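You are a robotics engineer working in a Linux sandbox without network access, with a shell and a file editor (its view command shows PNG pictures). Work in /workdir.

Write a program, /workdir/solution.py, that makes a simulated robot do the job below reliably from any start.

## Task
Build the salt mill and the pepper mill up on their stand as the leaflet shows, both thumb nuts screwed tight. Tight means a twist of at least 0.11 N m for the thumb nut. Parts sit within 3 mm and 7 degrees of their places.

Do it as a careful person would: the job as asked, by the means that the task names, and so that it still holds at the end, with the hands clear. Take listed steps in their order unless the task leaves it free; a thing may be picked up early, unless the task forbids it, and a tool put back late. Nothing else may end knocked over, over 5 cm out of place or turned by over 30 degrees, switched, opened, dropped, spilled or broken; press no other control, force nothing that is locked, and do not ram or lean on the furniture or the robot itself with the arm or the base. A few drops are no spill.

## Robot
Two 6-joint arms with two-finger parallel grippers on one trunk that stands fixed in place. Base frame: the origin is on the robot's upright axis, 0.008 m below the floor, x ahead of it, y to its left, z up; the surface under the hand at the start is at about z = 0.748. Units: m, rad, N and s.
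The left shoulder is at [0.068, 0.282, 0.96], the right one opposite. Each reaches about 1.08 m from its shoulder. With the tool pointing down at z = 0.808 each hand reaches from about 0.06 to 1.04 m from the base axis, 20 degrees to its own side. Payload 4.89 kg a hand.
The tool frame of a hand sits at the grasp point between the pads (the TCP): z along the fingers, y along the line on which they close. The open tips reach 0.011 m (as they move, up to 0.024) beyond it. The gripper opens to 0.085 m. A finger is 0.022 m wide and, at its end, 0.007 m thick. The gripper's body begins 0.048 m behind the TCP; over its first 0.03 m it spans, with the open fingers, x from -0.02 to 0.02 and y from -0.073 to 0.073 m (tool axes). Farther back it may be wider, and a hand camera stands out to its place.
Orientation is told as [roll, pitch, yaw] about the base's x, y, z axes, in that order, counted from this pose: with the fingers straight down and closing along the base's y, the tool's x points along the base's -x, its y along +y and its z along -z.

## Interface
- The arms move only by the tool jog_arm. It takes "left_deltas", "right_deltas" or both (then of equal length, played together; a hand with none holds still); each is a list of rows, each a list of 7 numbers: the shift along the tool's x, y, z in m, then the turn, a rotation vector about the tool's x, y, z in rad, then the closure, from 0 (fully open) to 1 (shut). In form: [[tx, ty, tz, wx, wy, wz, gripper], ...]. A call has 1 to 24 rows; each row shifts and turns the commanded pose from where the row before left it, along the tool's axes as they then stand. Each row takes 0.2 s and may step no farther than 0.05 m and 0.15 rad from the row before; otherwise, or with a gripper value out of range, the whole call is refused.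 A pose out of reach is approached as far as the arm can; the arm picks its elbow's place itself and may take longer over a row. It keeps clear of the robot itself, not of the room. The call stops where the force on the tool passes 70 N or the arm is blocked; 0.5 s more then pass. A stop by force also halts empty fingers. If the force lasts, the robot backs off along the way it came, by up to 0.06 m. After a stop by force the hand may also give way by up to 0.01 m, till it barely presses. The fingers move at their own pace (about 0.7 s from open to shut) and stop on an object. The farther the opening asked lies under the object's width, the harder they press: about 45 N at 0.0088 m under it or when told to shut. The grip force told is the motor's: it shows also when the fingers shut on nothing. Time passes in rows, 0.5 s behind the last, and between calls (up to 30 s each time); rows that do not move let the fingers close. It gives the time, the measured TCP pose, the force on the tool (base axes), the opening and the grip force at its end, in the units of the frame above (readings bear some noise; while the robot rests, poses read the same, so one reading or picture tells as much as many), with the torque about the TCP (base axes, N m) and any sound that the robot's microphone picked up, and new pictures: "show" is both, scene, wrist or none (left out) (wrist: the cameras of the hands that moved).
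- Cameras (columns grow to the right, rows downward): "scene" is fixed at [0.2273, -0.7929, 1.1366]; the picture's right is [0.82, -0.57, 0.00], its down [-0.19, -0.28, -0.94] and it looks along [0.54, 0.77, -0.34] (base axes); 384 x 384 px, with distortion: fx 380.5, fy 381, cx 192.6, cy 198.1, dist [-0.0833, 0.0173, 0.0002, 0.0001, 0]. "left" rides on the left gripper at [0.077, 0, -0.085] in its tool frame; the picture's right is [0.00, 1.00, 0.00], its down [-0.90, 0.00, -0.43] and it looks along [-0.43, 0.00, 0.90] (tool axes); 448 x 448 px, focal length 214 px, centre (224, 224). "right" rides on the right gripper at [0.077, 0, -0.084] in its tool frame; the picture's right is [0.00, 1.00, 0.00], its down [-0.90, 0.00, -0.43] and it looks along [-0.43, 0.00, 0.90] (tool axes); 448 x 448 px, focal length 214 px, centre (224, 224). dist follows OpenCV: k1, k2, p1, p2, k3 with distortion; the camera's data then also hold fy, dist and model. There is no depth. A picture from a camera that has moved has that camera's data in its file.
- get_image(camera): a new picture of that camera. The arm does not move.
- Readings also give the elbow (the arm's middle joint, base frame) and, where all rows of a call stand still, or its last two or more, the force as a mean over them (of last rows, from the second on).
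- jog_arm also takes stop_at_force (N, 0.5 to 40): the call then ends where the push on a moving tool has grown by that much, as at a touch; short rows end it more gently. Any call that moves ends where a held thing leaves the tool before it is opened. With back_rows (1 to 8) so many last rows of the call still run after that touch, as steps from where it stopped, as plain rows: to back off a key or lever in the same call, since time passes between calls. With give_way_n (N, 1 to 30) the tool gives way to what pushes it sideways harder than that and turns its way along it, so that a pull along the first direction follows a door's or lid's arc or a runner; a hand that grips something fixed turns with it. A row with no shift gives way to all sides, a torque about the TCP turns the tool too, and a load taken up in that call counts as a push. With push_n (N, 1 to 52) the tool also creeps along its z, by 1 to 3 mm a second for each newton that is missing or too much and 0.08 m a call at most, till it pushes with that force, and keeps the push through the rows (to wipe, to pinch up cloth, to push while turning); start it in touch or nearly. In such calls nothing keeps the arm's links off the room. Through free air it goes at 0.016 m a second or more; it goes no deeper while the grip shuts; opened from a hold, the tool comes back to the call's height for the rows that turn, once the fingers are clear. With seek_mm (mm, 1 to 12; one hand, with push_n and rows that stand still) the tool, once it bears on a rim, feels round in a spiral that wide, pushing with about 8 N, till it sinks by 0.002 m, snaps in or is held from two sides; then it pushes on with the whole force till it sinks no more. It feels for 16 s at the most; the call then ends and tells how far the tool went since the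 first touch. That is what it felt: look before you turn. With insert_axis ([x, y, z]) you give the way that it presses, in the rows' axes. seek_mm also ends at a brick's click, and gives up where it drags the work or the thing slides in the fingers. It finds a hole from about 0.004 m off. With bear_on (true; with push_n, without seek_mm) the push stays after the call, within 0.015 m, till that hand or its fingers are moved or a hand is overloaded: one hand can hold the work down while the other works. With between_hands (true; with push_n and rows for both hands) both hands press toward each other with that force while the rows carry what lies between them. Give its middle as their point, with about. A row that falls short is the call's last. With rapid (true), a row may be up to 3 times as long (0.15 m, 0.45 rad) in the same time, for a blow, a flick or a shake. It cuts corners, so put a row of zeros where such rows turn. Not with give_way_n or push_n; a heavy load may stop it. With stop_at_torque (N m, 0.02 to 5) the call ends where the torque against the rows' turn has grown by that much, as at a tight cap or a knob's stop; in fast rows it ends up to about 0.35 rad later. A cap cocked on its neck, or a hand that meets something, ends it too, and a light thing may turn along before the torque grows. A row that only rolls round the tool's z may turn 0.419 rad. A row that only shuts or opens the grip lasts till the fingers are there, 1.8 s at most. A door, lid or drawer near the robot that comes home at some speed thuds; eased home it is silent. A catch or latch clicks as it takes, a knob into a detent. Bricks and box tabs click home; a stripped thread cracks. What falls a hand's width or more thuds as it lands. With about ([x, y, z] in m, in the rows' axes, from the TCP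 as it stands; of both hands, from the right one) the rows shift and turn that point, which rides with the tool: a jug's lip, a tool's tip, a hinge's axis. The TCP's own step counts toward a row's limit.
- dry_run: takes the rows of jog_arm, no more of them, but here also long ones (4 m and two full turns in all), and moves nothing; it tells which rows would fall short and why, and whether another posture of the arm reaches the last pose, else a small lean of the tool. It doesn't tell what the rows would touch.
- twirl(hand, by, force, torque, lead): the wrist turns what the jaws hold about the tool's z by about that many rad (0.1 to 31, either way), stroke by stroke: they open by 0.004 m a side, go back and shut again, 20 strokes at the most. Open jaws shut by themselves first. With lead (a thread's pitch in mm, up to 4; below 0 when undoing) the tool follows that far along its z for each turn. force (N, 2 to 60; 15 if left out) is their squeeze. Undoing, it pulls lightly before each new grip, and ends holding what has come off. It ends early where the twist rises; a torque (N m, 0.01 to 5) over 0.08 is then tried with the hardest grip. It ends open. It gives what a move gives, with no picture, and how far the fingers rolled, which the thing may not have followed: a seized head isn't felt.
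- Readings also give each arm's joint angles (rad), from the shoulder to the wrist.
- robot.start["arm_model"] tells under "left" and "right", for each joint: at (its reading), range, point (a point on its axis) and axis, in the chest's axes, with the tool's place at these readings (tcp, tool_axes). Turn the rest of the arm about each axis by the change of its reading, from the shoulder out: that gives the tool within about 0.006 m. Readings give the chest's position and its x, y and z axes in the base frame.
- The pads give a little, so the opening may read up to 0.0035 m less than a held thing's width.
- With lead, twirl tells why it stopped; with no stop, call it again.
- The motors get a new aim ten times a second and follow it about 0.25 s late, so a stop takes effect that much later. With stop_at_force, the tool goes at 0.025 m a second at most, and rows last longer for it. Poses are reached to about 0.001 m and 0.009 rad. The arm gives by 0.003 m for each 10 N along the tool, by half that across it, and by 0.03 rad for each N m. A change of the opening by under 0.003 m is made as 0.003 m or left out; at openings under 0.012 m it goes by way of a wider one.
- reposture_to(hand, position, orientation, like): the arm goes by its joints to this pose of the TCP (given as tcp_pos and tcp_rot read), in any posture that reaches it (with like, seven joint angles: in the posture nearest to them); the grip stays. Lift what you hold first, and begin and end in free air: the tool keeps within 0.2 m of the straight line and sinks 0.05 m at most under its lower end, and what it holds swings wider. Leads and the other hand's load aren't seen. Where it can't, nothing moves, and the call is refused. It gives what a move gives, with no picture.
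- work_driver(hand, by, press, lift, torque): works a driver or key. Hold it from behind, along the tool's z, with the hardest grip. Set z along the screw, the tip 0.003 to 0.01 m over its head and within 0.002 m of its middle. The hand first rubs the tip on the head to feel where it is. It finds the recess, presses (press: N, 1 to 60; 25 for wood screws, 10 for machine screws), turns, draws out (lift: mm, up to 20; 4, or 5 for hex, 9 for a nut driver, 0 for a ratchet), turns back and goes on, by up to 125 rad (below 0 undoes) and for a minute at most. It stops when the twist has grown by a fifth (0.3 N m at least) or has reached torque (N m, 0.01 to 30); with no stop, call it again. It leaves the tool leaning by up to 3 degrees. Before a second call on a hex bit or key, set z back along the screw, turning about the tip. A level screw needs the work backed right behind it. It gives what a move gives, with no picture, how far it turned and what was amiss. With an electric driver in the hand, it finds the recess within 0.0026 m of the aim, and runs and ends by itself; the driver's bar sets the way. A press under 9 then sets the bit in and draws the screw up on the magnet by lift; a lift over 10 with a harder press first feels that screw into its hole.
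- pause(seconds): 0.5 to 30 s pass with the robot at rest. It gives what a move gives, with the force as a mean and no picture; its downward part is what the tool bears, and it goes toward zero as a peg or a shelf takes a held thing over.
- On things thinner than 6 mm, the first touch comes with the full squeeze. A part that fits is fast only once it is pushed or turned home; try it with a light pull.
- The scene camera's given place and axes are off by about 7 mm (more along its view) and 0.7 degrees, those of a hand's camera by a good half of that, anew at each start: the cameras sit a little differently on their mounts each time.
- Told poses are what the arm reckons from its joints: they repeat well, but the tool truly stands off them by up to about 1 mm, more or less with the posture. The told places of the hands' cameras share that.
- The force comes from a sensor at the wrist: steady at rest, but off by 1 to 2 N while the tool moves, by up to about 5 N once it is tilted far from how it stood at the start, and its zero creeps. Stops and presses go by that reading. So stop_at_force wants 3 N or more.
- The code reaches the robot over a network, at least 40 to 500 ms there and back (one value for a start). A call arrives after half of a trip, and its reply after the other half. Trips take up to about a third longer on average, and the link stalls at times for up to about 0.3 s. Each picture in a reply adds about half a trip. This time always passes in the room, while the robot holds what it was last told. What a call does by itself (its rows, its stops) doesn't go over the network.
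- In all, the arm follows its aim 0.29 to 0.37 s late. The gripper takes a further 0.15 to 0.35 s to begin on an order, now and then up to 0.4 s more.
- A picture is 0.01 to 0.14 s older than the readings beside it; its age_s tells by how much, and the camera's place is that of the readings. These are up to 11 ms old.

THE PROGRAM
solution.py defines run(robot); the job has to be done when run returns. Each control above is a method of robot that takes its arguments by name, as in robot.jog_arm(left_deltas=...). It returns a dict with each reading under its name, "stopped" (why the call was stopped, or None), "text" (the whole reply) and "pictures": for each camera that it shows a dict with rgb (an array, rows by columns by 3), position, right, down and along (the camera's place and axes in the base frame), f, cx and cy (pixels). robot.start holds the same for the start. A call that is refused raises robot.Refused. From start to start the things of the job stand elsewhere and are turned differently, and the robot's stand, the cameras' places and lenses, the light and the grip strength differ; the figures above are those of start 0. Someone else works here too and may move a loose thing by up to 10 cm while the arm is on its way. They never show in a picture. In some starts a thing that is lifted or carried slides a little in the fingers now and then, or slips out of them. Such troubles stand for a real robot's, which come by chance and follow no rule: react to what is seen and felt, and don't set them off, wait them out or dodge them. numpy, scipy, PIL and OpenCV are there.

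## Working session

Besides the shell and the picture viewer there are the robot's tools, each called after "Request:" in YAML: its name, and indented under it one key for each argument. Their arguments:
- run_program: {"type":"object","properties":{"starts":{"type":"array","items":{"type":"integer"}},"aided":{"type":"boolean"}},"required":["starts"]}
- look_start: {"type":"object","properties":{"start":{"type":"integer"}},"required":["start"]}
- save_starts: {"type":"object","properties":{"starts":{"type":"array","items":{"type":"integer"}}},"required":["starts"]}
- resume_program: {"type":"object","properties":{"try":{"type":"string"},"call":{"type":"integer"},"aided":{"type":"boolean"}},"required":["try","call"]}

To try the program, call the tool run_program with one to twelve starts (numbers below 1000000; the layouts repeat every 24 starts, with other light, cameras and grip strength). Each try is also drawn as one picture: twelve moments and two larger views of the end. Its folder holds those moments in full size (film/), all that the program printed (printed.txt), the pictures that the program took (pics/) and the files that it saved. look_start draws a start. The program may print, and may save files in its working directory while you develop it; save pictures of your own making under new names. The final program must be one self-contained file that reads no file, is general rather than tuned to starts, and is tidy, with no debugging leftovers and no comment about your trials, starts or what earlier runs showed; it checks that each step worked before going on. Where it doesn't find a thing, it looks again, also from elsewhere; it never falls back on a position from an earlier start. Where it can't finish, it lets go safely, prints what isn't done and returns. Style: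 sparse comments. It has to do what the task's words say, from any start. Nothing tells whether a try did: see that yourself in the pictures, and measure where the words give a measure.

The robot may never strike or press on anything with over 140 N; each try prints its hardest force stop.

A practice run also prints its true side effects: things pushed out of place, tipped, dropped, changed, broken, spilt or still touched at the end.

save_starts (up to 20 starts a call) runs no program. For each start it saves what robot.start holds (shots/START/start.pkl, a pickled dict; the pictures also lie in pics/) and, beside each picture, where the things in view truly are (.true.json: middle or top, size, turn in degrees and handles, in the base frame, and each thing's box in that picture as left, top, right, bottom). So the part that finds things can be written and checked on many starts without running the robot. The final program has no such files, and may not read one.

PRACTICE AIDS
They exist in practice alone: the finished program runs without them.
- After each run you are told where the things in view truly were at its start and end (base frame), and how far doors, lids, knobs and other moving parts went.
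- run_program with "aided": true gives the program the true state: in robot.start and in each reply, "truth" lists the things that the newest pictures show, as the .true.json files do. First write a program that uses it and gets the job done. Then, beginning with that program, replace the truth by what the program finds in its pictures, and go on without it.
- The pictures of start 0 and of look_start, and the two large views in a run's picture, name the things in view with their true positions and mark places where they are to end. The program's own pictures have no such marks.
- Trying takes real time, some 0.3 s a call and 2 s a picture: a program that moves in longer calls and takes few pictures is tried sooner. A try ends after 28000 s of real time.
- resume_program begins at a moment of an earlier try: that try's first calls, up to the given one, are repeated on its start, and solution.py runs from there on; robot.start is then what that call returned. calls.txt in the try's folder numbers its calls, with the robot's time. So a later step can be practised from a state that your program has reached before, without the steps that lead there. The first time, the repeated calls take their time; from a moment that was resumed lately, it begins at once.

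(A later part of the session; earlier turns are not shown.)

View /workdir/runs/023_start102/film.png

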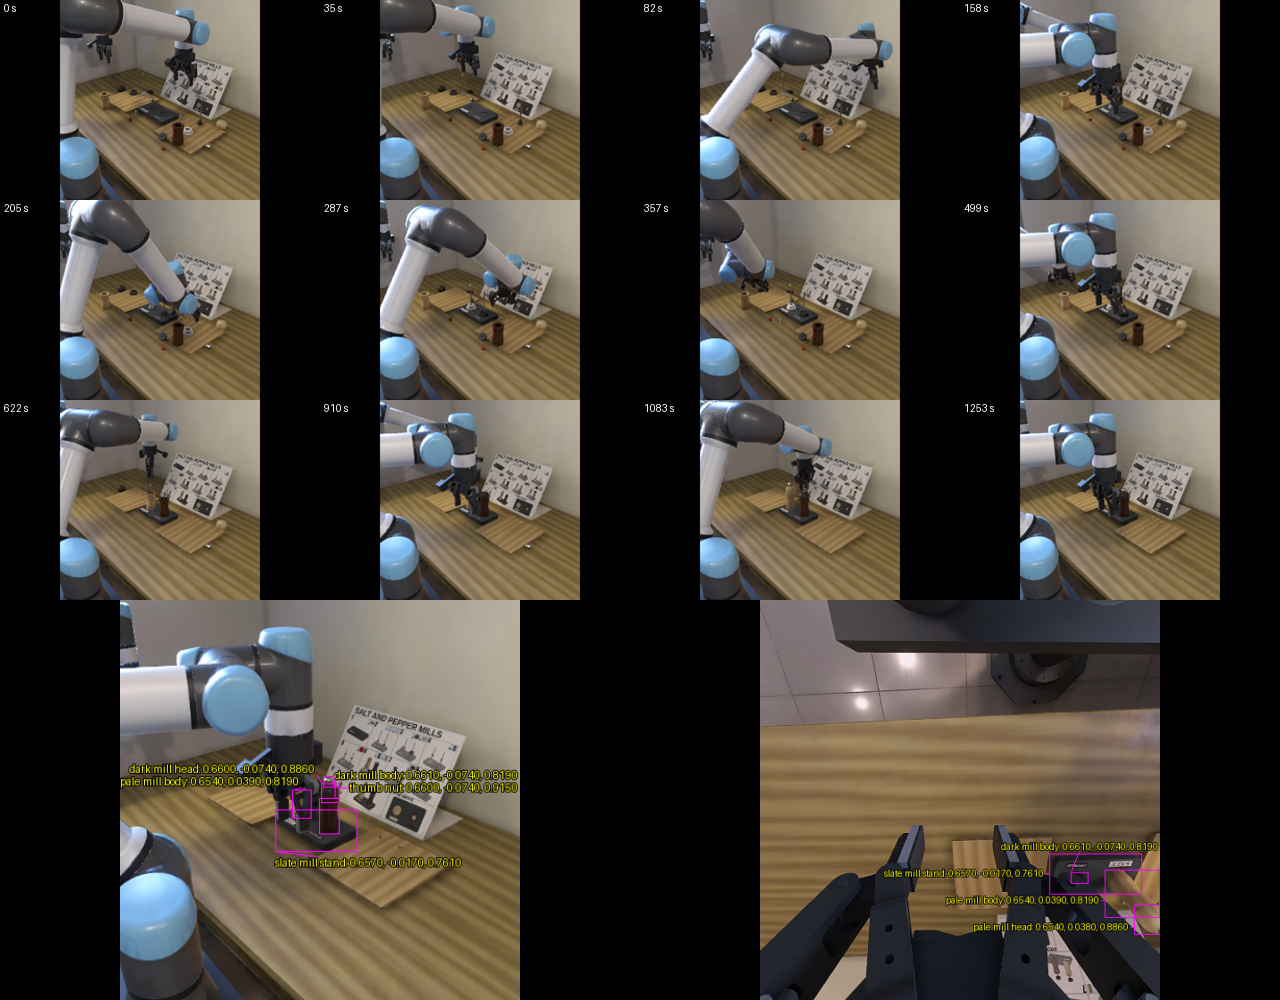

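View /workdir/runs/023_start100/film.png

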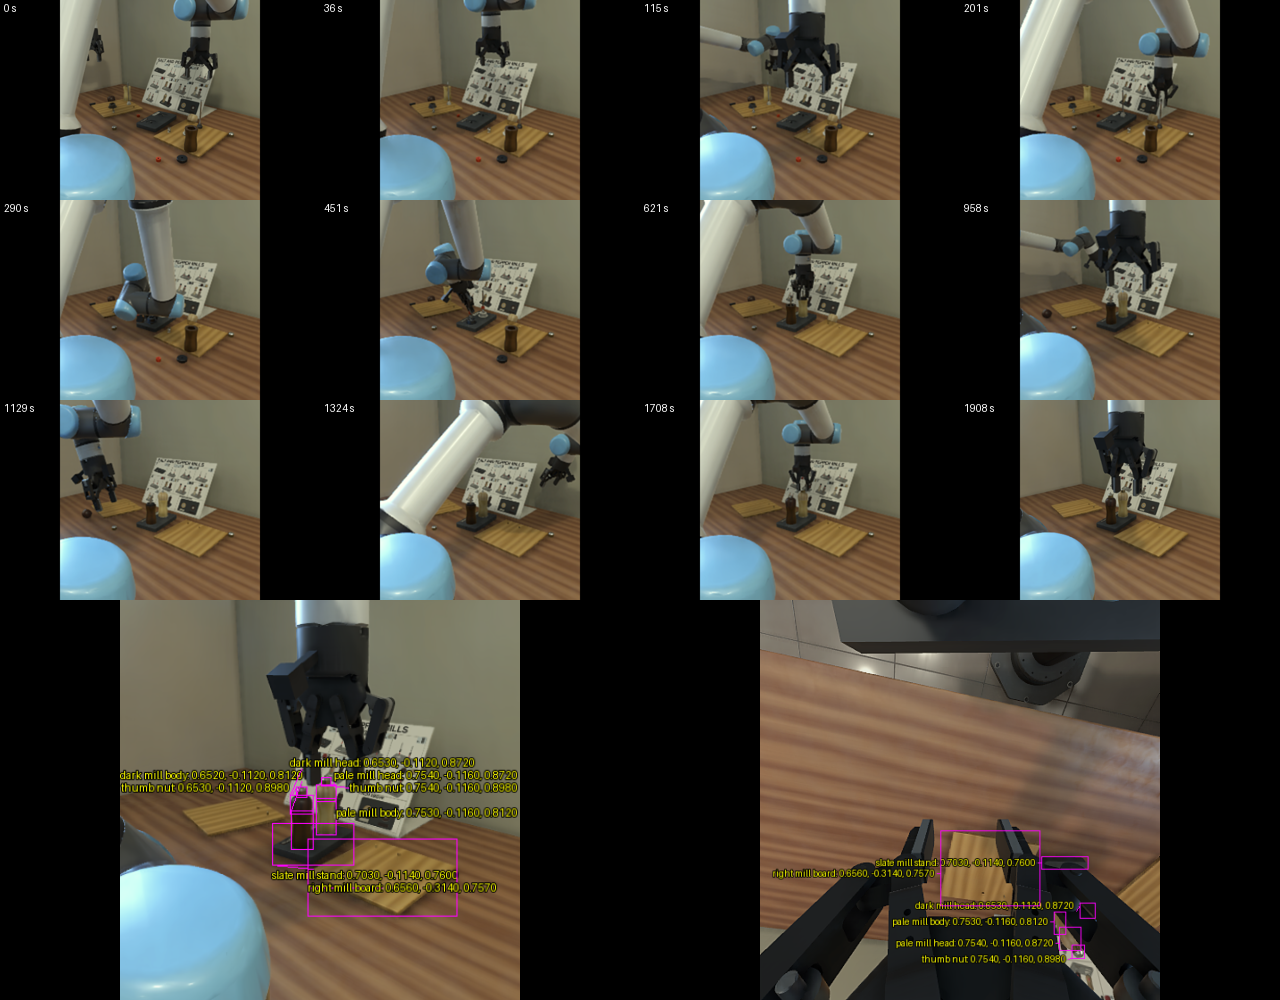

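```bash
cd /workdir && cat src/a_geom.py src/b_view.py src/c_room.py
```

```text
import copy
from collections import namedtuple
from functools import partial
from itertools import product

import cv2
import numpy as np
from scipy import ndimage
from scipy.spatial.transform import Rotation

MM = 1e-3
UP = np.array([0., 0., 1.])
YAWS = np.arange(24) * np.pi / 12
HANDS = ('left', 'right')
TOOL_DOWN = np.diag([-1., 1., -1.])


class Trouble(Exception):
    """A step that did not work out."""


class Slipped(Trouble):
    """The part is not in the fingers."""


class Missing(Trouble):
    """A part is nowhere to be seen."""


class Obstructed(Trouble):
    """Something is where nothing was known to be."""


class Misplaced(Trouble):
    """The stand is not where it was."""


# ---------------------------------------------------------------- geometry

def norm(v):
    return np.linalg.norm(v, axis=-1)


def unit(v):
    v = np.asarray(v, float)
    return v / np.maximum(norm(v), 1e-12)[..., None]


def dot(a, b):
    return (a * b).sum(-1)


def turn(vector):
    return Rotation.from_rotvec(vector).as_matrix()


def turn_vector(matrix):
    return Rotation.from_matrix(matrix).as_rotvec()


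def swing(a, b):
    """The shortest rotation from direction a to direction b."""
    axis = np.cross(a, b)
    if norm(axis) < 1e-9:
        return np.eye(3) if a @ b > 0 else turn(across(a)[0] * np.pi)
    return turn(unit(axis) * np.arctan2(norm(axis), a @ b))


def across(axis):
    u = unit(np.cross(UP if abs(axis[2]) < .995 else [0., 1., 0.], axis))
    return u, np.cross(axis, u)


def heading(angle):
    return np.stack([np.cos(angle), np.sin(angle), np.zeros_like(angle)], -1)


def wrap(angle, period=2 * np.pi):
    return (angle + period / 2) % period - period / 2


def level(v):
    return v * [1., 1., 0.]


def aimed(yaw, lean=0.):
    """Tool axes with the fingers leaning towards the heading yaw."""
    return turn(UP * yaw) @ turn([0., -lean, 0.]) @ TOOL_DOWN


# ---------------------------------------------------------------- gripper

FULL_OPEN = .0853
LENS = np.array([.077, 0., -.085])


def tip_reach(width):
    """How far the finger tips stand beyond the TCP at this opening."""
    return np.sqrt(.0571 ** 2 - (width / 2 - .0049) ** 2) - .0325


def gripper_blocks(width):
    """Corner points of the convex blocks that make up the gripper, in tool axes."""
    h, tip = width / 2 / MM, tip_reach(width) / MM
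    bend = .59 - np.arcsin((h - 4.9) / 57.1)
    knee = (30.6 + 33 * np.cos(bend), -83 + 33 * np.sin(bend))
    inner, outer = (h + 8, tip - 44), (h + 25, tip - 50)

    def bar(*ends):
        return [(y + 6.5 * np.cos(a), z + 6.5 * np.sin(a))
                for y, z in ends for a in np.arange(8) * np.pi / 4]

    shapes = [(11, [(y, z) for y in (h, h + 7) for z in (tip - 2, tip - 38)]),
              (8, [(y, z) for y in (h + 7, h + 14) for z in (tip - 7, tip - 45)]),
              (19, bar((12.7, -77), inner)), (9, bar(inner, outer)), (14, bar(outer, knee)),
              (15, [(0, -49), (18, -49), (32, -62), (42, -84), (0, -84)])]
    return [np.array([(x, side * y, z) for x in (-half, half) for y, z in shape]) * MM
            for half, shape in shapes for side in (-1, 1)]


# ---------------------------------------------------------------- pictures

def sample(image, uv):
    flat = np.asarray(uv, np.float32).reshape(-1, uv.shape[-2], 2)
    out = cv2.remap(image, flat, None, cv2.INTER_LINEAR, borderMode=cv2.BORDER_REPLICATE)
    return out.reshape(uv.shape[:-1] + image.shape[2:])


def blur(image, sigma):
    return cv2.GaussianBlur(image, (0, 0), sigma)


def stress_hue(change, colour):
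    """Weighs a change of hue more than one of shade."""
    along = colour / (norm(colour)[..., None] + 1e-3)
    return 2.5 * change - 1.5 * dot(change, along)[..., None] * along


def slopes(image):
    """Colour gradients along columns and rows, in units of a barely clear edge."""
    floor = 3.5 + .035 * norm(image)[..., None]
    return [stress_hue(d, image) / floor for d in np.gradient(image, axis=(1, 0))]


def grain_of(dx, dy):
    """Edge direction per pixel as a doubled angle; its length nears 1 on clear edges."""
    xx, yy = dot(dx, dx), dot(dy, dy)
    return np.stack([xx - yy, 2 * dot(dx, dy)], -1) / (xx + yy + 1)[..., None]


def tint_of(colour):
    """Log brightness, warmth (red over blue) and redness (red over green)."""
    c = np.log(colour + 6)
    return np.stack([c.mean(-1), c[..., 0] - c[..., 2], c[..., 0] - c[..., 1]], -1)


class Mount:
    """How a hand camera truly sits against its told place, in its own axes."""

    def __init__(self):
        self.shift, self.twist, self.grey = np.zeros(3), np.zeros(3), np.zeros(3)


class View:
    """A hand camera's picture with the pose of the hand that took it."""

    def __init__(self, picture, mount, tcp, tool, width):
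        self.rgb, self.mount = np.asarray(picture['rgb']), mount
        self.tcp, self.tool, self.width = tcp, tool, width
        self.f, self.middle = picture['f'], np.array([picture['cx'], picture['cy']]) - .5
        self.told_place = np.array(picture['position'], float)
        self.told_axes = turn(turn_vector(np.array([picture[k] for k in ('right', 'down', 'along')]).T))
        self.image = blur(self.rgb.astype(np.float32), .6)
        self.update()

    def update(self):
        self.place = self.told_place + self.told_axes @ self.mount.shift
        self.axes = self.told_axes @ turn(self.mount.twist)
        self.hand = self.cover([self.tcp + b @ self.tool.T for b in gripper_blocks(self.width)], 2)
        self.hidden, self.grains = self.hand, {}

    def project(self, points):
        local = (points - self.place) @ self.axes
        return self.middle + self.f * local[..., :2] / np.maximum(local[..., 2:], .005)

    def ray(self, uv):
        flat = (np.asarray(uv, float) - self.middle) / self.f
        return unit(np.concatenate([flat, np.ones_like(flat[..., :1])], -1) @ self.axes.T)

    def cover(self, blocks, margin=0):
        mask = np.zeros(self.rgb.shape[:2], np.uint8)
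        for block in blocks:
            hull = cv2.convexHull(np.round(self.project(block) * 4).astype(np.int32))
            cv2.fillConvexPoly(mask, hull, 1, shift=2)
        return cv2.dilate(mask, np.ones((2 * margin + 1,) * 2, np.uint8)) > 0

    def shows(self, uv):
        size = np.array(self.rgb.shape[1::-1])
        at = np.clip(np.round(uv), 0, size - 1).astype(int)
        return ((at > 1) & (at < size - 2)).all(-1) & ~self.hidden[at[..., 1], at[..., 0]]

    def tint(self, uv):
        return tint_of(sample(self.image, uv))

    def grain(self, sigma=0):
        if sigma not in self.grains:
            if sigma:
                self.grains[sigma] = blur(self.grain(), sigma) * np.float32(np.hypot(1, sigma / 1.5))
            else:
                self.grains[0] = grain_of(*slopes(blur(self.image, .5))) * ~self.hidden[..., None]
        return self.grains[sigma]

    def trace(self, points, tangents):
        uv = self.project(points)
        along = unit(self.project(points + tangents * 1e-4) - uv)
        return uv, np.stack([along[..., 1], -along[..., 0]], -1)

    def agreement(self, points, tangents, sigma=0):
        """How well the picture's edges run along these, and which of them are in sight."""
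        uv, normal = self.trace(points, tangents)
        return dot(sample(self.grain(sigma), uv), doubled(normal)), self.shows(uv)

    def match(self, points, tangents, reach, spread=1.):
        """Nearest clear edges: pixels per metre of each point, offset in pixels, trust."""
        uv, normal = self.trace(points, tangents)
        steps = np.arange(-reach - 1.5, reach + 1.51, .5)
        line = uv[:, None] + steps[:, None] * normal[:, None]
        aside = spread * normal[:, None, ::-1] * [1, -1]
        strip = sum(sample(self.image, line + k * aside) for k in (-1.5, -.5, .5, 1.5)) / 4
        edge = norm(stress_hue(strip[:, 2:] - strip[:, :-2], strip[:, 1:-1]))
        edge /= 3.5 + .035 * norm(strip.mean(1))[:, None]
        before, here, after = edge[:, :-2], edge[:, 1:-1], edge[:, 2:]
        merit = here * (here >= before) * (here > after) / (here + 3)
        best = np.argmax(merit * np.exp(-(steps[2:-2] / reach) ** 2), 1)
        at = np.arange(len(uv)), best
        a, b, c = before[at], here[at], after[at]
        offset = steps[2:-2][best] + np.clip(.25 * (c - a) / np.maximum(2 * b - a - c, 1e-6), -.5, .5)
        trust = (merit[at] > 0) * b * b / (b * b + 1) * self.shows(uv + offset[:, None] * normal)
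        depth = np.maximum((points - self.place) @ self.axes[:, 2], .005)
        slope = np.c_[self.f * normal, -dot(normal, uv - self.middle)] @ self.axes.T
        return slope / depth[:, None], offset, trust * self.shows(uv)


def doubled(normal):
    x, y = normal[..., 0], normal[..., 1]
    return np.stack([x * x - y * y, 2 * x * y], -1)


def robust_step(rows, offsets, trust, stiffness, strain, tolerance):
    """Least squares that shrugs off outliers; each unknown is also drawn back by its strain."""
    step, prior = np.zeros(rows.shape[1]), np.square(stiffness)
    for widen in (4, 2, 1, 1):
        weight = trust / (1 + ((offsets - rows @ step) / (widen * tolerance)) ** 2) ** 2
        weighted = rows.T * weight
        step = np.linalg.solve(weighted @ rows + np.diag(prior), weighted @ offsets - prior * strain)
    return step


def dashes(lines, spacing):
    """Points and tangents along straight lines."""
    points, tangents = [], []
    for a, b in np.array(lines, float):
        n = max(1, round(norm(b - a) / spacing))
        points += [a + (b - a) * (i + .5) / n for i in range(n)]
        tangents += [unit(b - a)] * n
    return np.array(points), np.array(tangents)


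def frame_lines(x, y, half_x, half_y, z, cut):
    """A level rectangle's sides, anticlockwise, less their ends."""
    a, b = half_x - cut, half_y - cut
    sides = [(-a, -half_y, a, -half_y), (half_x, -b, half_x, b),
             (a, half_y, -a, half_y), (-half_x, b, -half_x, -b)]
    return [[(x + s[0], y + s[1], z), (x + s[2], y + s[3], z)] for s in sides]


# ---------------------------------------------------------------- stand, boards, leaflet

TABLE_GUESS = .745
PEG_OFFSET, PEG_TOP, SEAT, STAND_TOP, BOARD_TOP = (v * MM for v in (49.4, 25.2, 18., 20.2, 11.4))
BOARD_HALF = np.array([109.5, 114.]) * MM
LEAFLET_SIZE, LEAFLET_SLANT = (.42, .297), 1.05
ROOM_YAWS, SEEN_WIDTH = np.arange(-.7, .7, .025), .7
STAND_MATCH = .6

FINGER_EDGES = dashes([[(a[0] * MM, side * a[1] * MM, a[2] * MM) for a in line] for side in (-1, 1) for line in (
    [(-11.05, 42.85, -23), (-11.05, 42.85, 4)], [(11.35, 43.95, -23), (11.35, 43.95, 4)],
    [(-5, 42.75, 11.1), (5, 42.75, 11.1)], [(9.7, 44.3, 9.6), (9.8, 47.7, 9.7)],
    [(8.15, 55.25, -22), (8.15, 55.25, -5)], [(17.5, 21, -59), (17.5, 30, -48.6)],
    [(11.45, 8, -49.05), (11.45, 13, -49.05)], [(11.4, .7, -51), (11.4, 5.7, -49.6)])], 1.5 * MM)
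STAND_RIM = dashes(np.array(frame_lines(0, 0, 95, 55.05, 0, 15)) * MM, 6 * MM)
STAND_FOOT = dashes(np.array(frame_lines(0, 0, 95, 55.05, -16, 15)) * MM, 12 * MM)
STAND_MARKS = dashes(np.vstack([frame_lines(x, *rest) for x in (-49.4, 49.4) for rest in (
    (-41.7, 24.9, 7.8, .9, 2), (0, 3.87, 3.87, 4.8, 1.3))]) * MM, 3.4 * MM)


class Slab:
    """A box that stands on the table, given by the middle of its top."""

    def __init__(self, top, yaw, half, scale=1.):
        self.top, self.yaw, self.half, self.scale = np.array(top, float), yaw, np.array(half), scale

    def to_base(self, points):
        return self.top + self.scale * np.asarray(points) @ turn(UP * self.yaw).T

    def distance(self, points):
        beyond = (points - self.top) @ turn(UP * self.yaw)
        beyond[..., :2] = np.abs(beyond[..., :2]) - self.half * self.scale
        return norm(np.maximum(beyond, 0)) + np.minimum(beyond.max(-1), 0)

    def placed(self, edges, eye=None, facing=0):
        """Edges in the base frame; with facing, only sides turned to (1) or from (-1) the eye."""
        points, tangents = self.to_base(edges[0]), edges[1] @ turn(UP * self.yaw).T
        if not facing:
            return points, tangents
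        keep = facing * dot(np.cross(tangents, UP), unit(eye - points)) > .03
        return points[keep], tangents[keep]

    def edges(self, eye, fine):
        return self.placed(dashes(frame_lines(0, 0, *self.half, -MM, .01), .008), eye, -1)

    def settle(self, views, reaches):
        for reach in reaches:
            found = []
            for view in views:
                points, tangents = self.edges(view.place, reach < 5)
                slope, offset, trust = view.match(points, tangents, reach)
                found.append(np.c_[slope[:, :2], dot(slope, np.cross(UP, points - self.top)), offset, trust])
            found = np.vstack(found)
            step = robust_step(found[:, :3], found[:, 3], found[:, 4], [100, 100, 10], 0, reach / 3)
            self.top[:2] += step[:2]
            self.yaw += step[2]

    def agreement(self, views):
        fit, seen = np.hstack([v.agreement(*self.edges(v.place, True)) for v in views])
        return (fit * seen).sum() / max(seen.sum(), 25)


class Stand(Slab):
    def __init__(self, top, yaw, scale):
        super().__init__(top, yaw, (.095, .055), scale)

    def edges(self, eye, fine):
        sets = [self.placed(STAND_RIM, eye, -1), self.placed(STAND_FOOT, eye, 1)]
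        return tuple(map(np.vstack, zip(*sets + [self.placed(STAND_MARKS)] * fine)))

    def seat(self, mill):
        return self.to_base([PEG_OFFSET * (-1 if mill == 'salt' else 1), 0, SEAT - STAND_TOP])

    def labels(self):
        return [Slab(self.to_base([x, -.0417, .02]), self.yaw, (.025, .008), self.scale) for x in (-PEG_OFFSET, PEG_OFFSET)]


class Leaflet(Slab):
    """The leaning leaflet and the room behind it, given by the middle of its foot."""

    def __init__(self, foot, yaw):
        super().__init__(foot, yaw, (LEAFLET_SIZE[0] / 2, 0))
        self.rise = np.array([0, np.cos(LEAFLET_SLANT), np.sin(LEAFLET_SLANT)])

    def edges(self, eye, fine):
        end, side = np.array([self.half[0], 0, 0]), self.rise * LEAFLET_SIZE[1]
        return self.placed(dashes([(-end, end), (end, end + side), (-end, side - end)], .008))

    def distance(self, points):
        local = (points - self.top) @ turn(UP * self.yaw)
        beside = np.abs(local[..., 0]) - self.half[0]
        before = np.maximum(local @ [0, -self.rise[2], self.rise[1]],
                            local[..., 2] - self.rise[2] * LEAFLET_SIZE[1])
        return np.maximum(beside, before) - .004


class Plan:
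    """The pictures laid over each other on a level plane; columns run along x, rows along y."""

    def __init__(self, views, height, step):
        self.origin, self.step = np.array([.3, -.8, height]), step
        self.size = round(1.05 / step), round(1.7 / step)
        self.views = views

    def layers(self):
        for view in self.views:
            lens = np.array([[view.f, 0, view.middle[0]], [0, view.f, view.middle[1]], [0, 0, 1]])
            warp = lens @ view.axes.T @ np.c_[np.eye(3)[:, :2] * self.step, self.origin - view.place]
            flags = cv2.INTER_LINEAR | cv2.WARP_INVERSE_MAP
            seen = cv2.warpPerspective(np.float32(~view.hidden), warp, self.size, flags=flags) > .99
            away = self.points() - view.place
            seen &= (away @ view.axes[:, 2] > .02) & (norm(away) < -2 * away[..., 2])
            yield view, cv2.warpPerspective(view.image, warp, self.size, flags=flags), seen

    def points(self):
        rows, columns = np.mgrid[:self.size[1], :self.size[0]]
        return self.origin + self.step * np.stack([columns, rows, 0 * rows], -1)

    def greyness(self):
        """Near 0 on wood, near 1 on colourless things; and 1 wherever a picture reaches."""
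        total, count = 0, 1e-3
        for view, image, seen in self.layers():
            if seen.any():
                warmth = tint_of(image)[..., 1]
                wood = np.percentile(warmth[seen], 70)
                grey = min(np.median(tint_of(view.image[view.hand])[:, 1]), wood - .3)
                total, count = total + seen * np.clip((wood - warmth) / (wood - grey), 0, 1), count + seen
        return np.float32(total / count), np.float32(count > 1)

    def grain(self):
        total, count = 0, .5
        for _, image, seen in self.layers():
            seen = ndimage.binary_erosion(seen)[..., None]
            total, count = total + seen * np.array(slopes(image)), count + seen
        return np.float32(grain_of(*(total / count)))

    def stencil(self, yaw, radius):
        """Coordinates of a filter's cells along and across the heading yaw."""
        n = round(radius / self.step)
        y, x = np.mgrid[-n:n + 1, -n:n + 1] * self.step
        return x * np.cos(yaw) + y * np.sin(yaw), y * np.cos(yaw) - x * np.sin(yaw)

    def peaks(self, response, yaws, count=1, apart=.2):
        """The places and yaws where response(yaw) is highest."""
        stack = np.array([response(yaw) for yaw in yaws])
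        best, points, found = stack.max(0), self.points(), []
        for _ in range(count):
            at = np.unravel_index(best.argmax(), best.shape)
            found.append((best[at], points[at], yaws[stack[(slice(None), *at)].argmax()]))
            best[norm(points - points[at]) < apart] = -1
        return found


def filtered(image, *masks):
    """The mean under the first mask less the mean of the means under the others."""
    kernel = masks[0] / masks[0].sum() - sum(m / m.sum() for m in masks[1:]) / max(len(masks) - 1, 1)
    return cv2.filter2D(image, -1, np.float32(kernel), borderType=cv2.BORDER_CONSTANT)


def spot_stand(views, height, scales):
    """The grey oblong amid wood that is most like the stand, both ways round."""
    plan = Plan(views, height, .004)
    grey, seen = plan.greyness()

    def response(scale, yaw):
        u, v = plan.stencil(yaw, .165)
        beyond = np.maximum(abs(u) - .095 * scale, abs(v) - .055 * scale) - .004
        return filtered(grey, beyond < 0) + filtered(seen - grey, (beyond > 0) & (beyond < .016))

    peaks = [(*plan.peaks(partial(response, scale), np.arange(0, np.pi, .06))[0], scale) for scale in scales]
    _, top, yaw, scale = max(peaks, key=lambda peak: peak[0])
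    return [Stand(top, yaw + half_turn, scale) for half_turn in (0, np.pi)]


def spot_boards(views, table, stand):
    plan = Plan(views, table + BOARD_TOP * stand.scale, .003)
    grain, half = blur(plan.grain(), .7), BOARD_HALF * stand.scale
    beside = stand.distance(plan.points()) > .09

    def response(yaw):
        u, v = np.abs(plan.stencil(yaw, .19))
        along = np.float32(grain @ [np.cos(2 * yaw), np.sin(2 * yaw)])
        return beside * filtered(along, (abs(u - half[0]) < .002) & (v < half[1]),
                                 (abs(v - half[1]) < .002) & (u < half[0])) / 2

    found, boards = [], []
    for score, top, yaw in plan.peaks(response, np.arange(0, np.pi, .025), 8, .04):
        board = Slab(top, yaw, BOARD_HALF, stand.scale)
        board.settle(views, (3, 2, 2))
        found.append((score + board.agreement(views), board))
    for score, board in sorted(found, key=lambda pair: -pair[0]):
        if score > .45 and all(other.distance(board.top) > .09 for other in boards):
            boards.append(board)
    return boards[:2]


def spot_leaflet(plan, grey, stand):
    half = LEAFLET_SIZE[0] / 2

    def foot(yaw):
        u, v = plan.stencil(yaw, .27)
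        row = (v > 0) & (v < .024)
        return near * filtered(grey, row & (abs(u) < half), row & (abs(abs(u) - half - .02) < .02),
                               (v < 0) & (v > -.016) & (abs(u) < half))

    near = norm(plan.points() - stand.top) < .38
    leaflets = [Leaflet(middle, yaw) for _, middle, yaw in plan.peaks(foot, ROOM_YAWS - np.pi / 2, 4, .025)]
    for leaflet in leaflets:
        leaflet.settle(plan.views, (8, 5, 3, 3))
    leaflet = max(leaflets, key=lambda leaflet: leaflet.agreement(plan.views))
    if leaflet.agreement(plan.views) < .3:
        raise Trouble('the leaflet was not found')
    return leaflet


def table_edge(distances, grey, nearest, farthest):
    """How sharply, and at what distance, wood gives way to wall."""
    count = round((farthest - nearest) / .01)
    band = np.clip((distances - nearest) / .01, -1, count).astype(int) + 1
    mean = (np.bincount(band, grey, count + 2) / np.maximum(np.bincount(band, minlength=count + 2), 1))[1:-1]
    rise = mean[2:] - mean[:-2]
    return rise.max(), nearest + .01 * (1 + rise.argmax())


def spot_walls(plan, grey, middle):
    """The corner of the back wall and the left wall, and the back wall's outward normal."""
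    points, grey, edges = plan.points()[::2, ::2] - middle, grey[::2, ::2], []
    for front in -heading(ROOM_YAWS):
        beside = abs(abs(points @ np.cross(front, UP)) - .45) < .15
        edges.append((*table_edge(-points[beside] @ front, grey[beside], .08, .4), front))
    _, back, front = max(edges, key=lambda edge: edge[0])
    before = abs(points @ front + back - .35) < .25
    sharpness, side = table_edge(points[before] @ np.cross(front, UP), grey[before], .6, 1.1)
    return middle - front * back + np.cross(front, UP) * (side if sharpness > .2 else SEEN_WIDTH), front


def align_to_fingers(views):
    """Finds roughly where a camera sits from how it sees its own open fingers."""
    view, mount = views[0], views[0].mount
    points, tangents = view.tcp + FINGER_EDGES[0] @ view.tool.T, FINGER_EDGES[1] @ view.tool.T
    wanted = doubled(view.trace(points, tangents)[1])
    grain = grain_of(*slopes(np.mean([v.image for v in views], 0)))
    shift = np.zeros(3)
    for step, span, sigma in ((1.2 * MM, 14, 2.5), (.4 * MM, 5, 1)):
        shifts = shift + step * np.mgrid[(slice(-span, span + 1),) * 3].reshape(3, -1).T
        seen = sample(blur(grain, sigma), view.project(points - (shifts @ view.axes.T)[:, None]))
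        shift = shifts[dot(seen, wanted).sum(1).argmax()]
    mount.shift = mount.shift + shift
    for view in views:
        view.update()


def calibrate(views, stand, reaches):
    """Fits the stand's pose and size and the cameras' mounts to pictures taken with open fingers."""
    mounts = list(dict.fromkeys(v.mount for v in views))
    stiffness = np.r_[[1] * 5, ([100] * 3 + [100] * 3 + [1400] * 3) * len(mounts)]
    drift = np.zeros((len(mounts), 3))
    for reach in reaches:
        found = []
        for view in views:
            k = mounts.index(view.mount)
            points, tangents = stand.edges(view.place, reach < 5)
            fingers = view.tcp + FINGER_EDGES[0] @ view.tool.T, FINGER_EDGES[1] @ view.tool.T
            on_stand = view.match(points - drift[k], tangents, reach)
            view.hidden = np.zeros_like(view.hand)
            for at, (slope, offset, trust), fixed in ((points, on_stand, 1), (fingers[0], view.match(*fingers, 3), 0)):
                rows = np.zeros((len(at), len(stiffness)))
                arm = at - stand.top
                rows[:, :5] = fixed * np.c_[slope, dot(slope, np.cross(UP, arm)), dot(slope, arm)]
                rows[:, 5 + 9 * k:14 + 9 * k] = np.c_[
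                    -slope @ view.axes, np.cross(slope, at - view.place) @ view.axes, -fixed * slope]
                found.append(np.c_[rows, offset, trust * (1 if fixed else .3)])
        found = np.vstack(found)
        strain = np.r_[np.zeros(5), np.ravel([[m.shift, m.twist, d] for m, d in zip(mounts, drift)])]
        step = robust_step(found[:, :-2], found[:, -2], found[:, -1], stiffness, strain, reach / 3)
        stand.top, stand.yaw, stand.scale = stand.top + step[:3], stand.yaw + step[3], stand.scale * (1 + step[4])
        for mount, moved, change in zip(mounts, drift, step[5:].reshape(-1, 3, 3)):
            mount.shift, mount.twist = mount.shift + change[0], mount.twist + change[1]
            moved += change[2]
        for view in views:
            view.update()


def remount(views, settings):
    for view in views:
        view.mount.shift, view.mount.twist = settings[view.mount]
        view.update()


def find_stand(views):
    """Fits the stand and the cameras' mounts from several first guesses, and keeps the best fit."""
    def settings():
        return {view.mount: (view.mount.shift, view.mount.twist) for view in views}

    first, fits = settings(), []
    roughs = spot_stand(views, TABLE_GUESS + STAND_TOP, np.arange(.9, 1.25, .05))
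    sight = np.mean([view.place for view in views], 0) - roughs[0].top
    for rough, rise, reach in product(roughs, (-.024, -.014, -.004, .006, .016), (6, 12)):
        stand = Stand(rough.top + sight * rise / sight[2], rough.yaw, rough.scale * (1 - rise / sight[2]))
        remount(views, first)
        calibrate(views, stand, np.linspace(reach, 3, 6).round().tolist())
        fits.append((stand.agreement(views), stand, settings()))
    agreement, stand, best = max(fits, key=lambda fit: fit[0])
    if agreement < STAND_MATCH:
        raise Trouble('the stand was not found')
    remount(views, best)
    return stand


def balance_colours(views, stand):
    slate = stand.to_base([(x, y, 0) for x in (-.015, 0, .015) for y in (-.03, 0, .03)])
    for mount in {view.mount for view in views}:
        seen = np.vstack([v.tint(v.project(slate))[v.shows(v.project(slate))] for v in views if v.mount is mount])
        if not len(seen):
            raise Trouble('one of the cameras has not seen the stand')
        mount.grey = np.median(seen, 0)
```

```bash
cd /workdir && cat src/d_parts.py src/e_world.py
```

```text
# ---------------------------------------------------------------- parts

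class Shape:
    """A turned part. Its profile gives radius and height in mm, up the outside and down the bore.

    Tilts are in degrees: those at which it rests on level ground, and those at which it needs a prop.
    Its weight and its colour lie in its bulk, which reaches so many mm up from its foot.
    """

    def __init__(self, profile, tilts, propped=(), bulk=200):
        corners = np.array(profile, float) * MM
        self.radius, self.height = corners.max(0)
        self.corners, self.spacing = corners, np.sqrt(self.radius * .3 * MM)
        sides = np.roll(corners, -1, 0) - corners
        self.normals = unit(sides[:, ::-1] * [1, -1])
        self.solid = np.zeros((600, 120), np.uint8)
        cv2.fillPoly(self.solid, [np.round(corners * 4e3 + [0, 1]).astype(np.int32)], 1)
        rims = [(i, a) for i, (r, _) in enumerate(corners)
                for a in np.linspace(0, 2 * np.pi, round(np.sqrt(r * self.radius) * 7 / self.spacing), False)]
        self.rim_of, self.rim_way = np.array([i for i, _ in rims]), heading(np.array([a for _, a in rims]))
        self.sharp = dot(self.normals, np.roll(self.normals, 1, 0))[self.rim_of] < .825
        counts = np.maximum(np.round(norm(sides) / self.spacing), 1).astype(int)
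        self.side_of = np.repeat(np.arange(len(sides)), counts)
        self.dots, self.runs = dashes(list(zip(corners, corners + sides)), self.spacing)
        self.bulk = min(bulk * MM, self.height)
        span = np.hypot(self.radius, self.height / 2)
        self.tilts = np.radians(tilts)
        self.poses = np.array([heading(a) * np.sin(t) + UP * np.cos(t) for t in np.radians(tilts + propped) for a in
                               np.linspace(0, 2 * np.pi, max(1, round(np.sin(t) * (6 + 600 * span))), False)])
        self.sketches = None

    def rest_height(self, axis):
        """How high the middle lies over the ground."""
        up, (r, z) = axis[..., 2:], self.corners[self.corners[:, 1] <= self.bulk].T
        return (r * np.sqrt(abs(1 - up ** 2)) - (z - self.height / 2) * up).max(-1)

    def sketch(self, way, poses):
        """A few outline points and tangents about the middle, for each axis, as seen from this way."""
        if self.sketches is None:
            middle, self.sketches = UP * self.height / 2, []
            for angle in np.linspace(.01, np.pi - .01, 46):
                points, tangents, _ = self.outline(middle + .3 * np.array([np.sin(angle), 0, np.cos(angle)]))
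                few = spread_out((points - middle) @ turn([0, angle, 0])[:, :2], 32)
                self.sketches.append([points[few] - middle, tangents[few]])
            self.sketches = np.array(self.sketches)
        aside = unit(np.cross(poses, way))
        axes = np.stack([np.cross(aside, poses), aside, poses], 1)
        index = np.round(np.arccos(np.clip(poses @ way, -1, 1)) / np.pi * 45).astype(int)
        return self.sketches[index].swapaxes(0, 1) @ axes

    def in_sight(self, points, eye):
        steps = np.geomspace(2.5 * MM, np.hypot(self.height, 2 * self.radius), 24)[:, None, None]
        path = points + steps * unit(eye - points)
        r, z = np.round(norm(path[..., :2]) * 4e3).astype(int), np.round(path[..., 2] * 4e3).astype(int)
        return ~self.solid[np.clip(z + 1, 0, 599), np.minimum(r, 119)].any(0)

    def outline(self, eye):
        """Points, tangents and surface normals of the outlines and sharp rims seen from the eye."""
        rim = spun(self.corners[self.rim_of], self.rim_way)
        flanks = [spun(self.normals[self.rim_of - k], self.rim_way) for k in (0, 1)]
        a, b = (dot(flank, eye - rim) > 0 for flank in flanks)
        found = [np.array([rim, np.cross(UP, self.rim_way), unit(sum(flanks))])[:, (a != b) | (a & self.sharp)]]
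        normals = self.normals[self.side_of]
        graze = dot(normals, self.dots - [0, eye[2]]) / (normals[:, 0] * norm(eye[:2]) + 1e-12)
        for side in (-1, 1):
            way = heading(np.arctan2(eye[1], eye[0]) + side * np.arccos(np.clip(graze, -1, 1)))
            found.append(np.array([spun(v, way) for v in (self.dots, self.runs, normals)])[:, abs(graze) < 1])
        found = np.hstack(found)
        return found[:, self.in_sight(found[0] + .5 * MM * found[2], eye)]

    def skin(self, eye):
        """Points that show the part's colour to the eye."""
        way = heading(np.arctan2(eye[1], eye[0]) + np.arange(10) * np.pi / 5)[:, None]
        normals = self.normals[self.side_of]
        points, normals = (spun(v[(self.dots[:, 1] <= self.bulk) & (normals[:, 0] > -.1)], way) for v in (self.dots, normals))
        facing = dot(normals, unit(eye - points))
        keep = facing >= min(.4, facing.max())
        seen = self.in_sight(points[keep], eye)
        return points[keep][seen | ~seen.any()]


def spread_out(points, count):
    chosen, gap = [], norm(points - points.mean(0)) + 1
    for _ in range(count):
        chosen.append(gap.argmax())
        gap = np.minimum(gap, norm(points - points[chosen[-1]]))
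    return chosen


def spun(profile, way):
    return profile[..., :1] * way + profile[..., 1:] * UP


SHAPES = {
    'shaft': Shape([(4.5, 0), (12.2, 0), (12.2, 8), (6.7, 18.6), (2.8, 18.6), (2.8, 133), (0, 133), (0, 8), (4.5, 8)],
                   (0, 94), (76, 83, 89, 98, 102), 18),
    'ring': Shape([(13.5, 0), (23.2, 0), (23.2, 3.6), (17.9, 3.6), (17.9, 19), (10, 19)], (0, 108, 180), (25,)),
    'spring': Shape([(3.8, 0), (5.4, 0), (5.4, 21), (3.8, 21)], (0, 90)),
    'bush': Shape([(3.3, 0), (8.3, 0), (8.3, 10.5), (3.3, 10.5)], (0, 90)),
    'body': Shape([(18.5, 0), (23.3, 0), (23.3, 20), (21.5, 34), (19.6, 50), (20.4, 64), (23.1, 84), (14, 84),
                   (14, 17), (18.5, 17)], (0, 90, 180), (70, 80, 100, 110)),
    'guide': Shape([(3.3, 0), (13, 0), (13, 5.5), (17.8, 5.5), (17.8, 14), (3.3, 14)], (0, 90, 180), (20, 42)),
    'head': Shape([(18.5, 0), (22.5, 0), (23.7, 7), (23.7, 18), (22.2, 24), (19, 29), (13, 33), (3.3, 33),
                   (3.3, 9), (18.5, 9)], (0, 90, 180), (16, 26, 38)),
    'nut': Shape([(3.8, 0), (8.7, 0), (10.8, 3), (10.8, 13.2), (7.5, 17.5), (0, 17.5), (0, 14), (3, 14)],
                 (0, 90, 130, 180)),
}


# Tints against the stand's slate; where there are two, the salt mill's comes first.
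TINTS = {'shaft': [(.6, .15, .07), (-.3, .23, .11)], 'ring': [(1, .09, .04), (-.1, .07, .04)],
         'spring': [(.36, .13, .07)], 'bush': [(-.05, 1.15, .88)], 'body': [(.45, .5, .19), (-.42, .72, .37)],
         'guide': [(-.43, .04, .02)], 'head': [(.8, .43, .15), (-.38, .45, .29)], 'nut': [(.58, .07, .04)]}
USUAL_FIT = dict(shaft=.55, ring=.75, spring=.48, bush=.75, body=.72, guide=.72, head=.74, nut=.6)


class Part:
    """A part's pose: its middle, its axis from bottom to top and, if known, a side of a shaft's square socket."""

    def __init__(self, kind, middle, axis, scale):
        self.kind, self.shape, self.scale = kind, SHAPES[kind], scale
        self.middle, self.axis = np.array(middle, float), unit(axis)
        self.radius, self.height = self.shape.radius * scale, self.shape.height * scale
        self.square, self.tint, self.rating, self.misses = None, np.zeros(3), 0., 0

    @property
    def foot(self):
        return self.middle - self.axis * self.height / 2

    @property
    def spot(self):
        return self.foot + self.axis * self.shape.bulk * self.scale / 2

    @property
    def axes(self):
        return np.array([*across(self.axis), self.axis])

    @property
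    def upright(self):
        return self.axis[2] > .9999

    @property
    def needs_prop(self):
        return abs(np.arctan2(norm(self.axis[:2]), self.axis[2]) - self.shape.tilts).min() > .03

    def at(self, middle, axis):
        part = copy.copy(self)
        part.middle, part.axis = np.array(middle), unit(axis)
        return part

    def moved(self, shift, rotation=np.eye(3)):
        part = self.at(shift + rotation @ self.middle, rotation @ self.axis)
        part.square = None if self.square is None else rotation @ self.square
        return part

    def distance(self, points):
        along = (points - self.middle) @ self.axis
        radial = np.sqrt(abs(dot(points - self.middle, points - self.middle) - along ** 2)) - self.radius
        along = abs(along) - self.height / 2
        return np.hypot(np.maximum(radial, 0), np.maximum(along, 0)) + np.minimum(np.maximum(radial, along), 0)

    def hull(self):
        corners = self.shape.corners[cv2.convexHull(np.float32(self.shape.corners), returnPoints=False)[:, 0]]
        points = spun(corners, heading(np.arange(12) * np.pi / 6)[:, None]).reshape(-1, 3)
        return self.foot + points @ self.axes * self.scale

    def outline(self, eye):
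        axes = self.axes
        points, tangents, _ = self.shape.outline(axes @ (eye - self.foot) / self.scale) @ axes
        return self.foot + points * self.scale, tangents

    def skin(self, eye):
        axes = self.axes
        points = self.foot + self.shape.skin(axes @ (eye - self.foot) / self.scale) @ axes * self.scale
        return points[points[:, 2] >= np.median(points[:, 2]) - 1e-6] if self.kind == 'nut' else points

    def settle(self, views, reaches, resting=True):
        """Draws the outline onto the pictures' edges; a resting part only slides and turns."""
        for reach in reaches:
            found, (level_way, rising_way) = [], across(self.axis)
            for view in views:
                points, tangents = self.outline(view.place)
                slope, offset, trust = view.match(points, tangents, reach, .6)
                twist = np.cross(points - self.middle, slope)
                found.append(np.c_[slope, twist @ level_way, twist @ rising_way, offset, trust])
            found = np.vstack(found)
            stiffness = np.array([200, 200, 200, 3, 3.])
            if resting:
                stiffness[2:4 + (abs(self.axis[2]) > .999)] = 1e6
            step = robust_step(found[:, :5], found[:, 5], found[:, 6], stiffness, 0, reach / 2.5)
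            self.middle += step[:3]
            self.axis = turn(step[3] * level_way + step[4] * rising_way) @ self.axis
        return self

    def rate(self, views):
        """Notes how well the pictures' edges follow the outline, and the part's colour against grey."""
        outlines = [self.outline(view.place) for view in views]
        fit, seen = np.hstack([view.agreement(*outline) for view, outline in zip(views, outlines)])
        bulk = (np.vstack([points for points, _ in outlines]) - self.foot) @ self.axis < self.shape.bulk * self.scale + 1e-6
        self.fit = min((fit * seen)[some].sum() / max(seen[some].sum(), .5 * some.sum(), 1) + bonus
                       for some, bonus in ((bulk | True, 0), (bulk, .1)))
        tints = []
        for view in views:
            uv = view.project(self.skin(view.place))
            if view.shows(uv).any():
                tints.append(np.median(view.tint(uv)[view.shows(uv)], 0) - view.mount.grey)
        self.tint = np.median(tints, 0) if tints else np.zeros(3)
        usual = np.array(TINTS[self.kind])
        oddness = norm((self.tint - usual) / ([.3, .05, .03] + usual * [0, .3, .2])).min()
        self.rating = self.fit / USUAL_FIT[self.kind] - .12 * max(oddness - 2, 0) - .05 * (self.axis[2] < .9999)
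        if self.kind == 'nut':
            self.rating += self.sheen([view for view in views if norm(view.place - self.middle) < .23])
        if self.kind == 'spring':
            self.rating += np.mean([self.glitter(view) for view in views]) + .15 * (abs(self.axis[2]) < .01)
        return self

    def glitter(self, view):
        """A spring's coils blur its outline, but make it stand out as a patch full of edges."""
        way = unit(view.place - self.middle)
        ways, rim = heading(YAWS)[:, :2] @ across(way), self.radius + 5 * norm(view.place - self.middle) / view.f
        halo = self.middle + ways * rim + np.sign(ways @ self.axis)[:, None] * self.axis * self.height * .4
        inside, outside = (norm(sample(view.grain(), view.project(p))).mean() for p in (self.skin(view.place), halo))
        return .6 * (inside - outside - .3)

    def sheen(self, views):
        """A nut mirrors the table, but its cap looks plain and its knurl, if lit, streaked along the axis."""
        ways, marks, streaks = heading(YAWS) @ self.axes, [], []
        cap = self.foot + self.axis * self.height + ways * self.radius * np.array([.15, .3, .4])[:, None, None]
        knurl = self.middle + ways * self.radius + self.axis * self.height * np.array([-.2, -.05, .1])[:, None, None]
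        for view in views:
            eye = unit(view.place - self.middle)
            lit = (ways @ eye > .5) & (2 * (ways @ eye) * ways[:, 2] > eye[2] + .2)
            if eye @ self.axis > .45:
                marks.append(norm(sample(view.grain(), view.project(cap))).mean() - .15)
            if lit.any():
                streaks.append(view.agreement(knurl[:, lit], self.axis)[0].mean() - .3)
        return .7 * (np.mean(streaks or [0]) - max(np.mean(marks or [0]), 0)) + .12 * bool(streaks)


def best_views(views, point, count):
    return sorted((v for v in views if v.shows(v.project(point))), key=lambda v: norm(v.place - point))[:count]


def likeness(kind, views, poses, middles, offsets, scale, step):
    """Edge agreement for each pose (an axis and a middle) when shifted by each of the offsets."""
    total = 0
    for view in views:
        way = view.place - middles.mean(0)
        points, tangents = SHAPES[kind].sketch(unit(way), poses)
        points = middles[:, None] + points * scale
        wanted = np.float32(doubled(view.trace(points, tangents)[1])).reshape(len(poses), -1, 1)
        x, y, z = (np.float32((points - view.place) @ a)[:, None] + np.float32(offsets @ a)[:, None]
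                   for a in view.axes.T)
        u, v = ((float(view.f) * w / z + float(m)).reshape(len(poses), -1) for w, m in zip((x, y), view.middle))
        seen = cv2.remap(view.grain(min(round(.5 * step * view.f / norm(way)), 3)), u, v, cv2.INTER_NEAREST)
        total = total + (seen.reshape(len(poses), len(offsets), -1) @ wanted)[..., 0] / points.shape[1]
    return total / len(views)


def lattice(span, step, dimensions):
    ticks = np.arange(step / 2 - span, span, step)
    return np.array(np.meshgrid(*[ticks] * dimensions)).reshape(dimensions, -1).T


def resting_guesses(kind, views, spot, room, span, step):
    """For each pose in which a part can rest, its best score and middle near the spot."""
    shape, grounds = SHAPES[kind], room.ground(spot[:2] + lattice(span, step, 2))
    offsets = grounds - grounds.mean(0)
    overhang = level(shape.poses) * (shape.height - shape.bulk) / 2
    middles = grounds.mean(0) + (UP * shape.rest_height(shape.poses)[:, None] + overhang) * room.scale
    scores = likeness(kind, views, shape.poses, middles, offsets, room.scale, step)
    return scores.max(1), middles + offsets[scores.argmax(1)]


def leaning_guess(part, views):
    """The best pose near this one for a part that leans on something."""
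    step = min(1.5 * MM, part.radius / 5)
    pitch = 2.4 * step / np.hypot(part.radius, part.height / 2)
    turns = lattice(6 * pitch, pitch, 2)
    poses = turn(turns[norm(turns) < 6 * pitch] @ across(part.axis)) @ part.axis
    offsets = lattice(3.5 * step, step, 3) * [1, 1, 2]
    scores = likeness(part.kind, views, poses, part.middle[None], offsets, part.scale, step)
    i, k = np.unravel_index(scores.argmax(), scores.shape)
    return Part(part.kind, part.middle + offsets[k], poses[i], part.scale)


def examine(kind, views, spot, room, span=.02):
    """The pose of a part of this kind near the spot that best explains the pictures."""
    poses = SHAPES[kind].poses
    scores, middles = resting_guesses(kind, views, spot, room, span, min(.003, SHAPES[kind].radius / 4))
    found, tilts = [], np.round(poses[:, 2], 3)
    for tilt in np.unique(tilts):
        order = [i for i in np.argsort(-scores) if tilts[i] == tilt]
        opposite = [i for i in order if level(poses[i]) @ poses[order[0]] < -.01]
        found += [Part(kind, middles[i], poses[i], room.scale).settle(views, (4, 3, 2)).rate(views)
                  for i in (order if kind == 'nut' and span > .015 else order[:1] + opposite[:1])
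                  if scores[i] > .6 * scores.max() or i == 0]
    for part in found:
        part.rating -= .3 * (part.needs_prop and not room.props(part)) + .2 * room.sunk(part) + room.doubt(part)
    best = max(found, key=lambda part: part.rating)
    if kind == 'shaft' and best.upright or not room.props(best):
        return best
    leaning = leaning_guess(best, views).settle(views, (3, 2, 2), False).rate(views)
    leans_easily = kind in ('guide', 'head') or kind in ('shaft', 'body') and abs(best.axis[2]) < .5
    leaning.rating -= room.doubt(leaning) + (.03 if leans_easily else .12)
    return leaning if leaning.rating > best.rating and leaning.axis[2] < .995 else best


# ---------------------------------------------------------------- the table and what is on it

ORDER = ('shaft', 'ring', 'spring', 'bush', 'body', 'guide', 'head', 'nut')
MILLS = ('salt', 'pepper')
LEVELS = dict(shaft=0, ring=0, spring=18.6, bush=39.6, body=3.6, guide=81.6, head=87.6, nut=120.6)
WORK_WIDTH, WORK_DEPTH = .68, .76
SILL_WIDTH, SILL_HEIGHT, SILL_START = .06, .29, .62
SURE, LIKELY, POSSIBLE = .75, .5, .3


class Room:
    def __init__(self, views, stand):
        self.stand, self.scale = stand, stand.scale
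        self.table = stand.top[2] - STAND_TOP * self.scale
        plan = Plan(views, self.table, .004)
        grey, _ = plan.greyness()
        self.leaflet = spot_leaflet(plan, grey, stand)
        self.wall, self.front = spot_walls(plan, grey, self.leaflet.top)
        self.leftward = np.cross(self.front, UP)
        self.boards, self.pins, self.loose, self.in_hand = [], [], [], []
        self.mistaken, self.failed_grasps = [], []
        self.mills = {mill: [] for mill in MILLS}

    def home(self, kind, mill):
        rise = LEVELS[kind] * MM + SHAPES[kind].height / 2
        part = Part(kind, self.stand.seat(mill) + UP * rise * self.scale, UP, self.scale)
        part.rating = 1.
        return part

    def things(self):
        return self.loose + self.mills['salt'] + self.mills['pepper']

    def count(self, kind):
        return sum(thing.kind == kind for thing in self.things())

    def ground(self, places):
        points = np.c_[places, np.full(len(places), self.table)]
        for slab in self.boards + [self.stand]:
            points[slab.distance(points) < 0, 2] = slab.top[2]
        return points

    def tiles(self, around, radius, step):
        """Points on the ground where a part could be."""
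        offsets = lattice(radius, step, 2)
        points = self.ground(around[:2] + offsets[norm(offsets) < radius])
        depth = (points - self.wall) @ self.front
        return points[(self.leaflet.distance(points) > -step / 2) & (depth > .04) & (depth < WORK_DEPTH)
                      & (abs((points - self.stand.top) @ self.leftward) < WORK_WIDTH)]

    def distance(self, points, ignore=(), ground=True):
        """How far the points are from everything; exact up to 0.09 m."""
        flat = points.reshape(-1, 3)
        low, high = flat.min(0) - .17, flat.max(0) + .17
        back, side = (points - self.wall) @ self.front, (self.wall - points) @ self.leftward
        sill = np.maximum.reduce([side - SILL_WIDTH, points[..., 2] - self.table - SILL_HEIGHT, SILL_START - back])
        gap = np.minimum.reduce([back, side, sill]) - .02
        near = [p for p in self.things() if p not in ignore and (p.middle > low).all() and (p.middle < high).all()]
        for thing in near + [self.leaflet] + ground * (self.boards + self.pins + [self.stand]):
            gap = np.minimum(gap, thing.distance(points))
        return np.minimum(gap, points[..., 2] - self.table) if ground else gap

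    def props(self, part):
        """Whether there is anything that this part could lean on."""
        hull = part.middle + (part.hull() - part.middle) * 1.15
        return np.ptp(self.ground(hull[:, :2])[:, 2]) > 0 or any(
            thing.distance(hull).min() < 0 for thing in self.things() + self.pins + [self.leaflet]
            if thing.distance(part.middle) > 0)

    def doubt(self, part):
        """The stand's edges and lettering are easily taken for a small grey part."""
        if part.kind in ('bush', 'body', 'head'):
            return 0
        lettering = min(label.distance(part.middle) for label in self.stand.labels()) < .012
        return .15 * (self.stand.distance(part.middle - UP * .03) < .01) + .45 * (lettering and part.kind == 'spring')

    def uncharted(self):
        """The height up to which parts that are not located for sure may stand."""
        known = [part.kind for part in self.things() + self.in_hand if part.rating > LIKELY]
        heights = [SHAPES[kind].height for kind in ORDER if known.count(kind) < 2]
        return self.table + (max(heights) + BOARD_TOP) * self.scale if heights else self.table

    def sunk(self, part, depth=.006):
        points = np.vstack([part.hull(), part.middle])
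        return any(slab.distance(points).min() < -depth for slab in self.boards + [self.stand, self.leaflet])

    def taken(self, part):
        """Whether something known already fills this part's place."""
        core = part.middle + part.axis * part.height * np.array([[-.4], [0], [.4]])
        pegs = [norm(level(part.middle - self.stand.seat(mill))) < .012 for mill in MILLS]
        others = self.things() + [ghost for ghost in self.mistaken if ghost.kind == part.kind]
        return any(pegs + [thing.distance(core).min() < .3 * part.radius for thing in others])

    def candidates(self, kind, views, tiles, count):
        """The likeliest parts of a kind on these tiles, best first."""
        step, guesses, found = .004 if SHAPES[kind].radius > .015 else .04 / 15, [], []
        thorough = kind == 'shaft'  # any straight edge passes for a shaft at first sight
        for tile in tiles:
            near = best_views(views, tile, 4)
            patch = self.ground(tile[:2] + lattice(.03, .003, 2)) + UP * .01
            if near and np.mean([norm(sample(v.grain(), v.project(patch))) > .5 for v in near]) > .03:
                scores, middles = resting_guesses(kind, near, tile, self, .02, step)
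                scores[0] += .05
                for i in {scores.argmax(), 0} if thorough else {scores.argmax()}:
                    part = Part(kind, middles[i], SHAPES[kind].poses[i], self.scale)
                    if not (self.taken(part) or self.sunk(part, .006 + .007 * part.needs_prop)):
                        guesses.append((scores[i], part, near))
        guesses = sorted(guesses, key=lambda guess: -guess[0])[:count * (60 if thorough else 8)]
        rough = [(part.settle(near, (3,)).rate(near), near) for _, part, near in guesses]
        for part, near in sorted(rough, key=lambda pair: self.doubt(pair[0]) - pair[0].rating):
            if len(found) < count and all(other.distance(part.middle) > .003 for other in found):
                found.append(examine(kind, best_views(views, part.middle, 5) or near, part.spot, self, .012))
        return sorted(found, key=lambda part: -part.rating)
```

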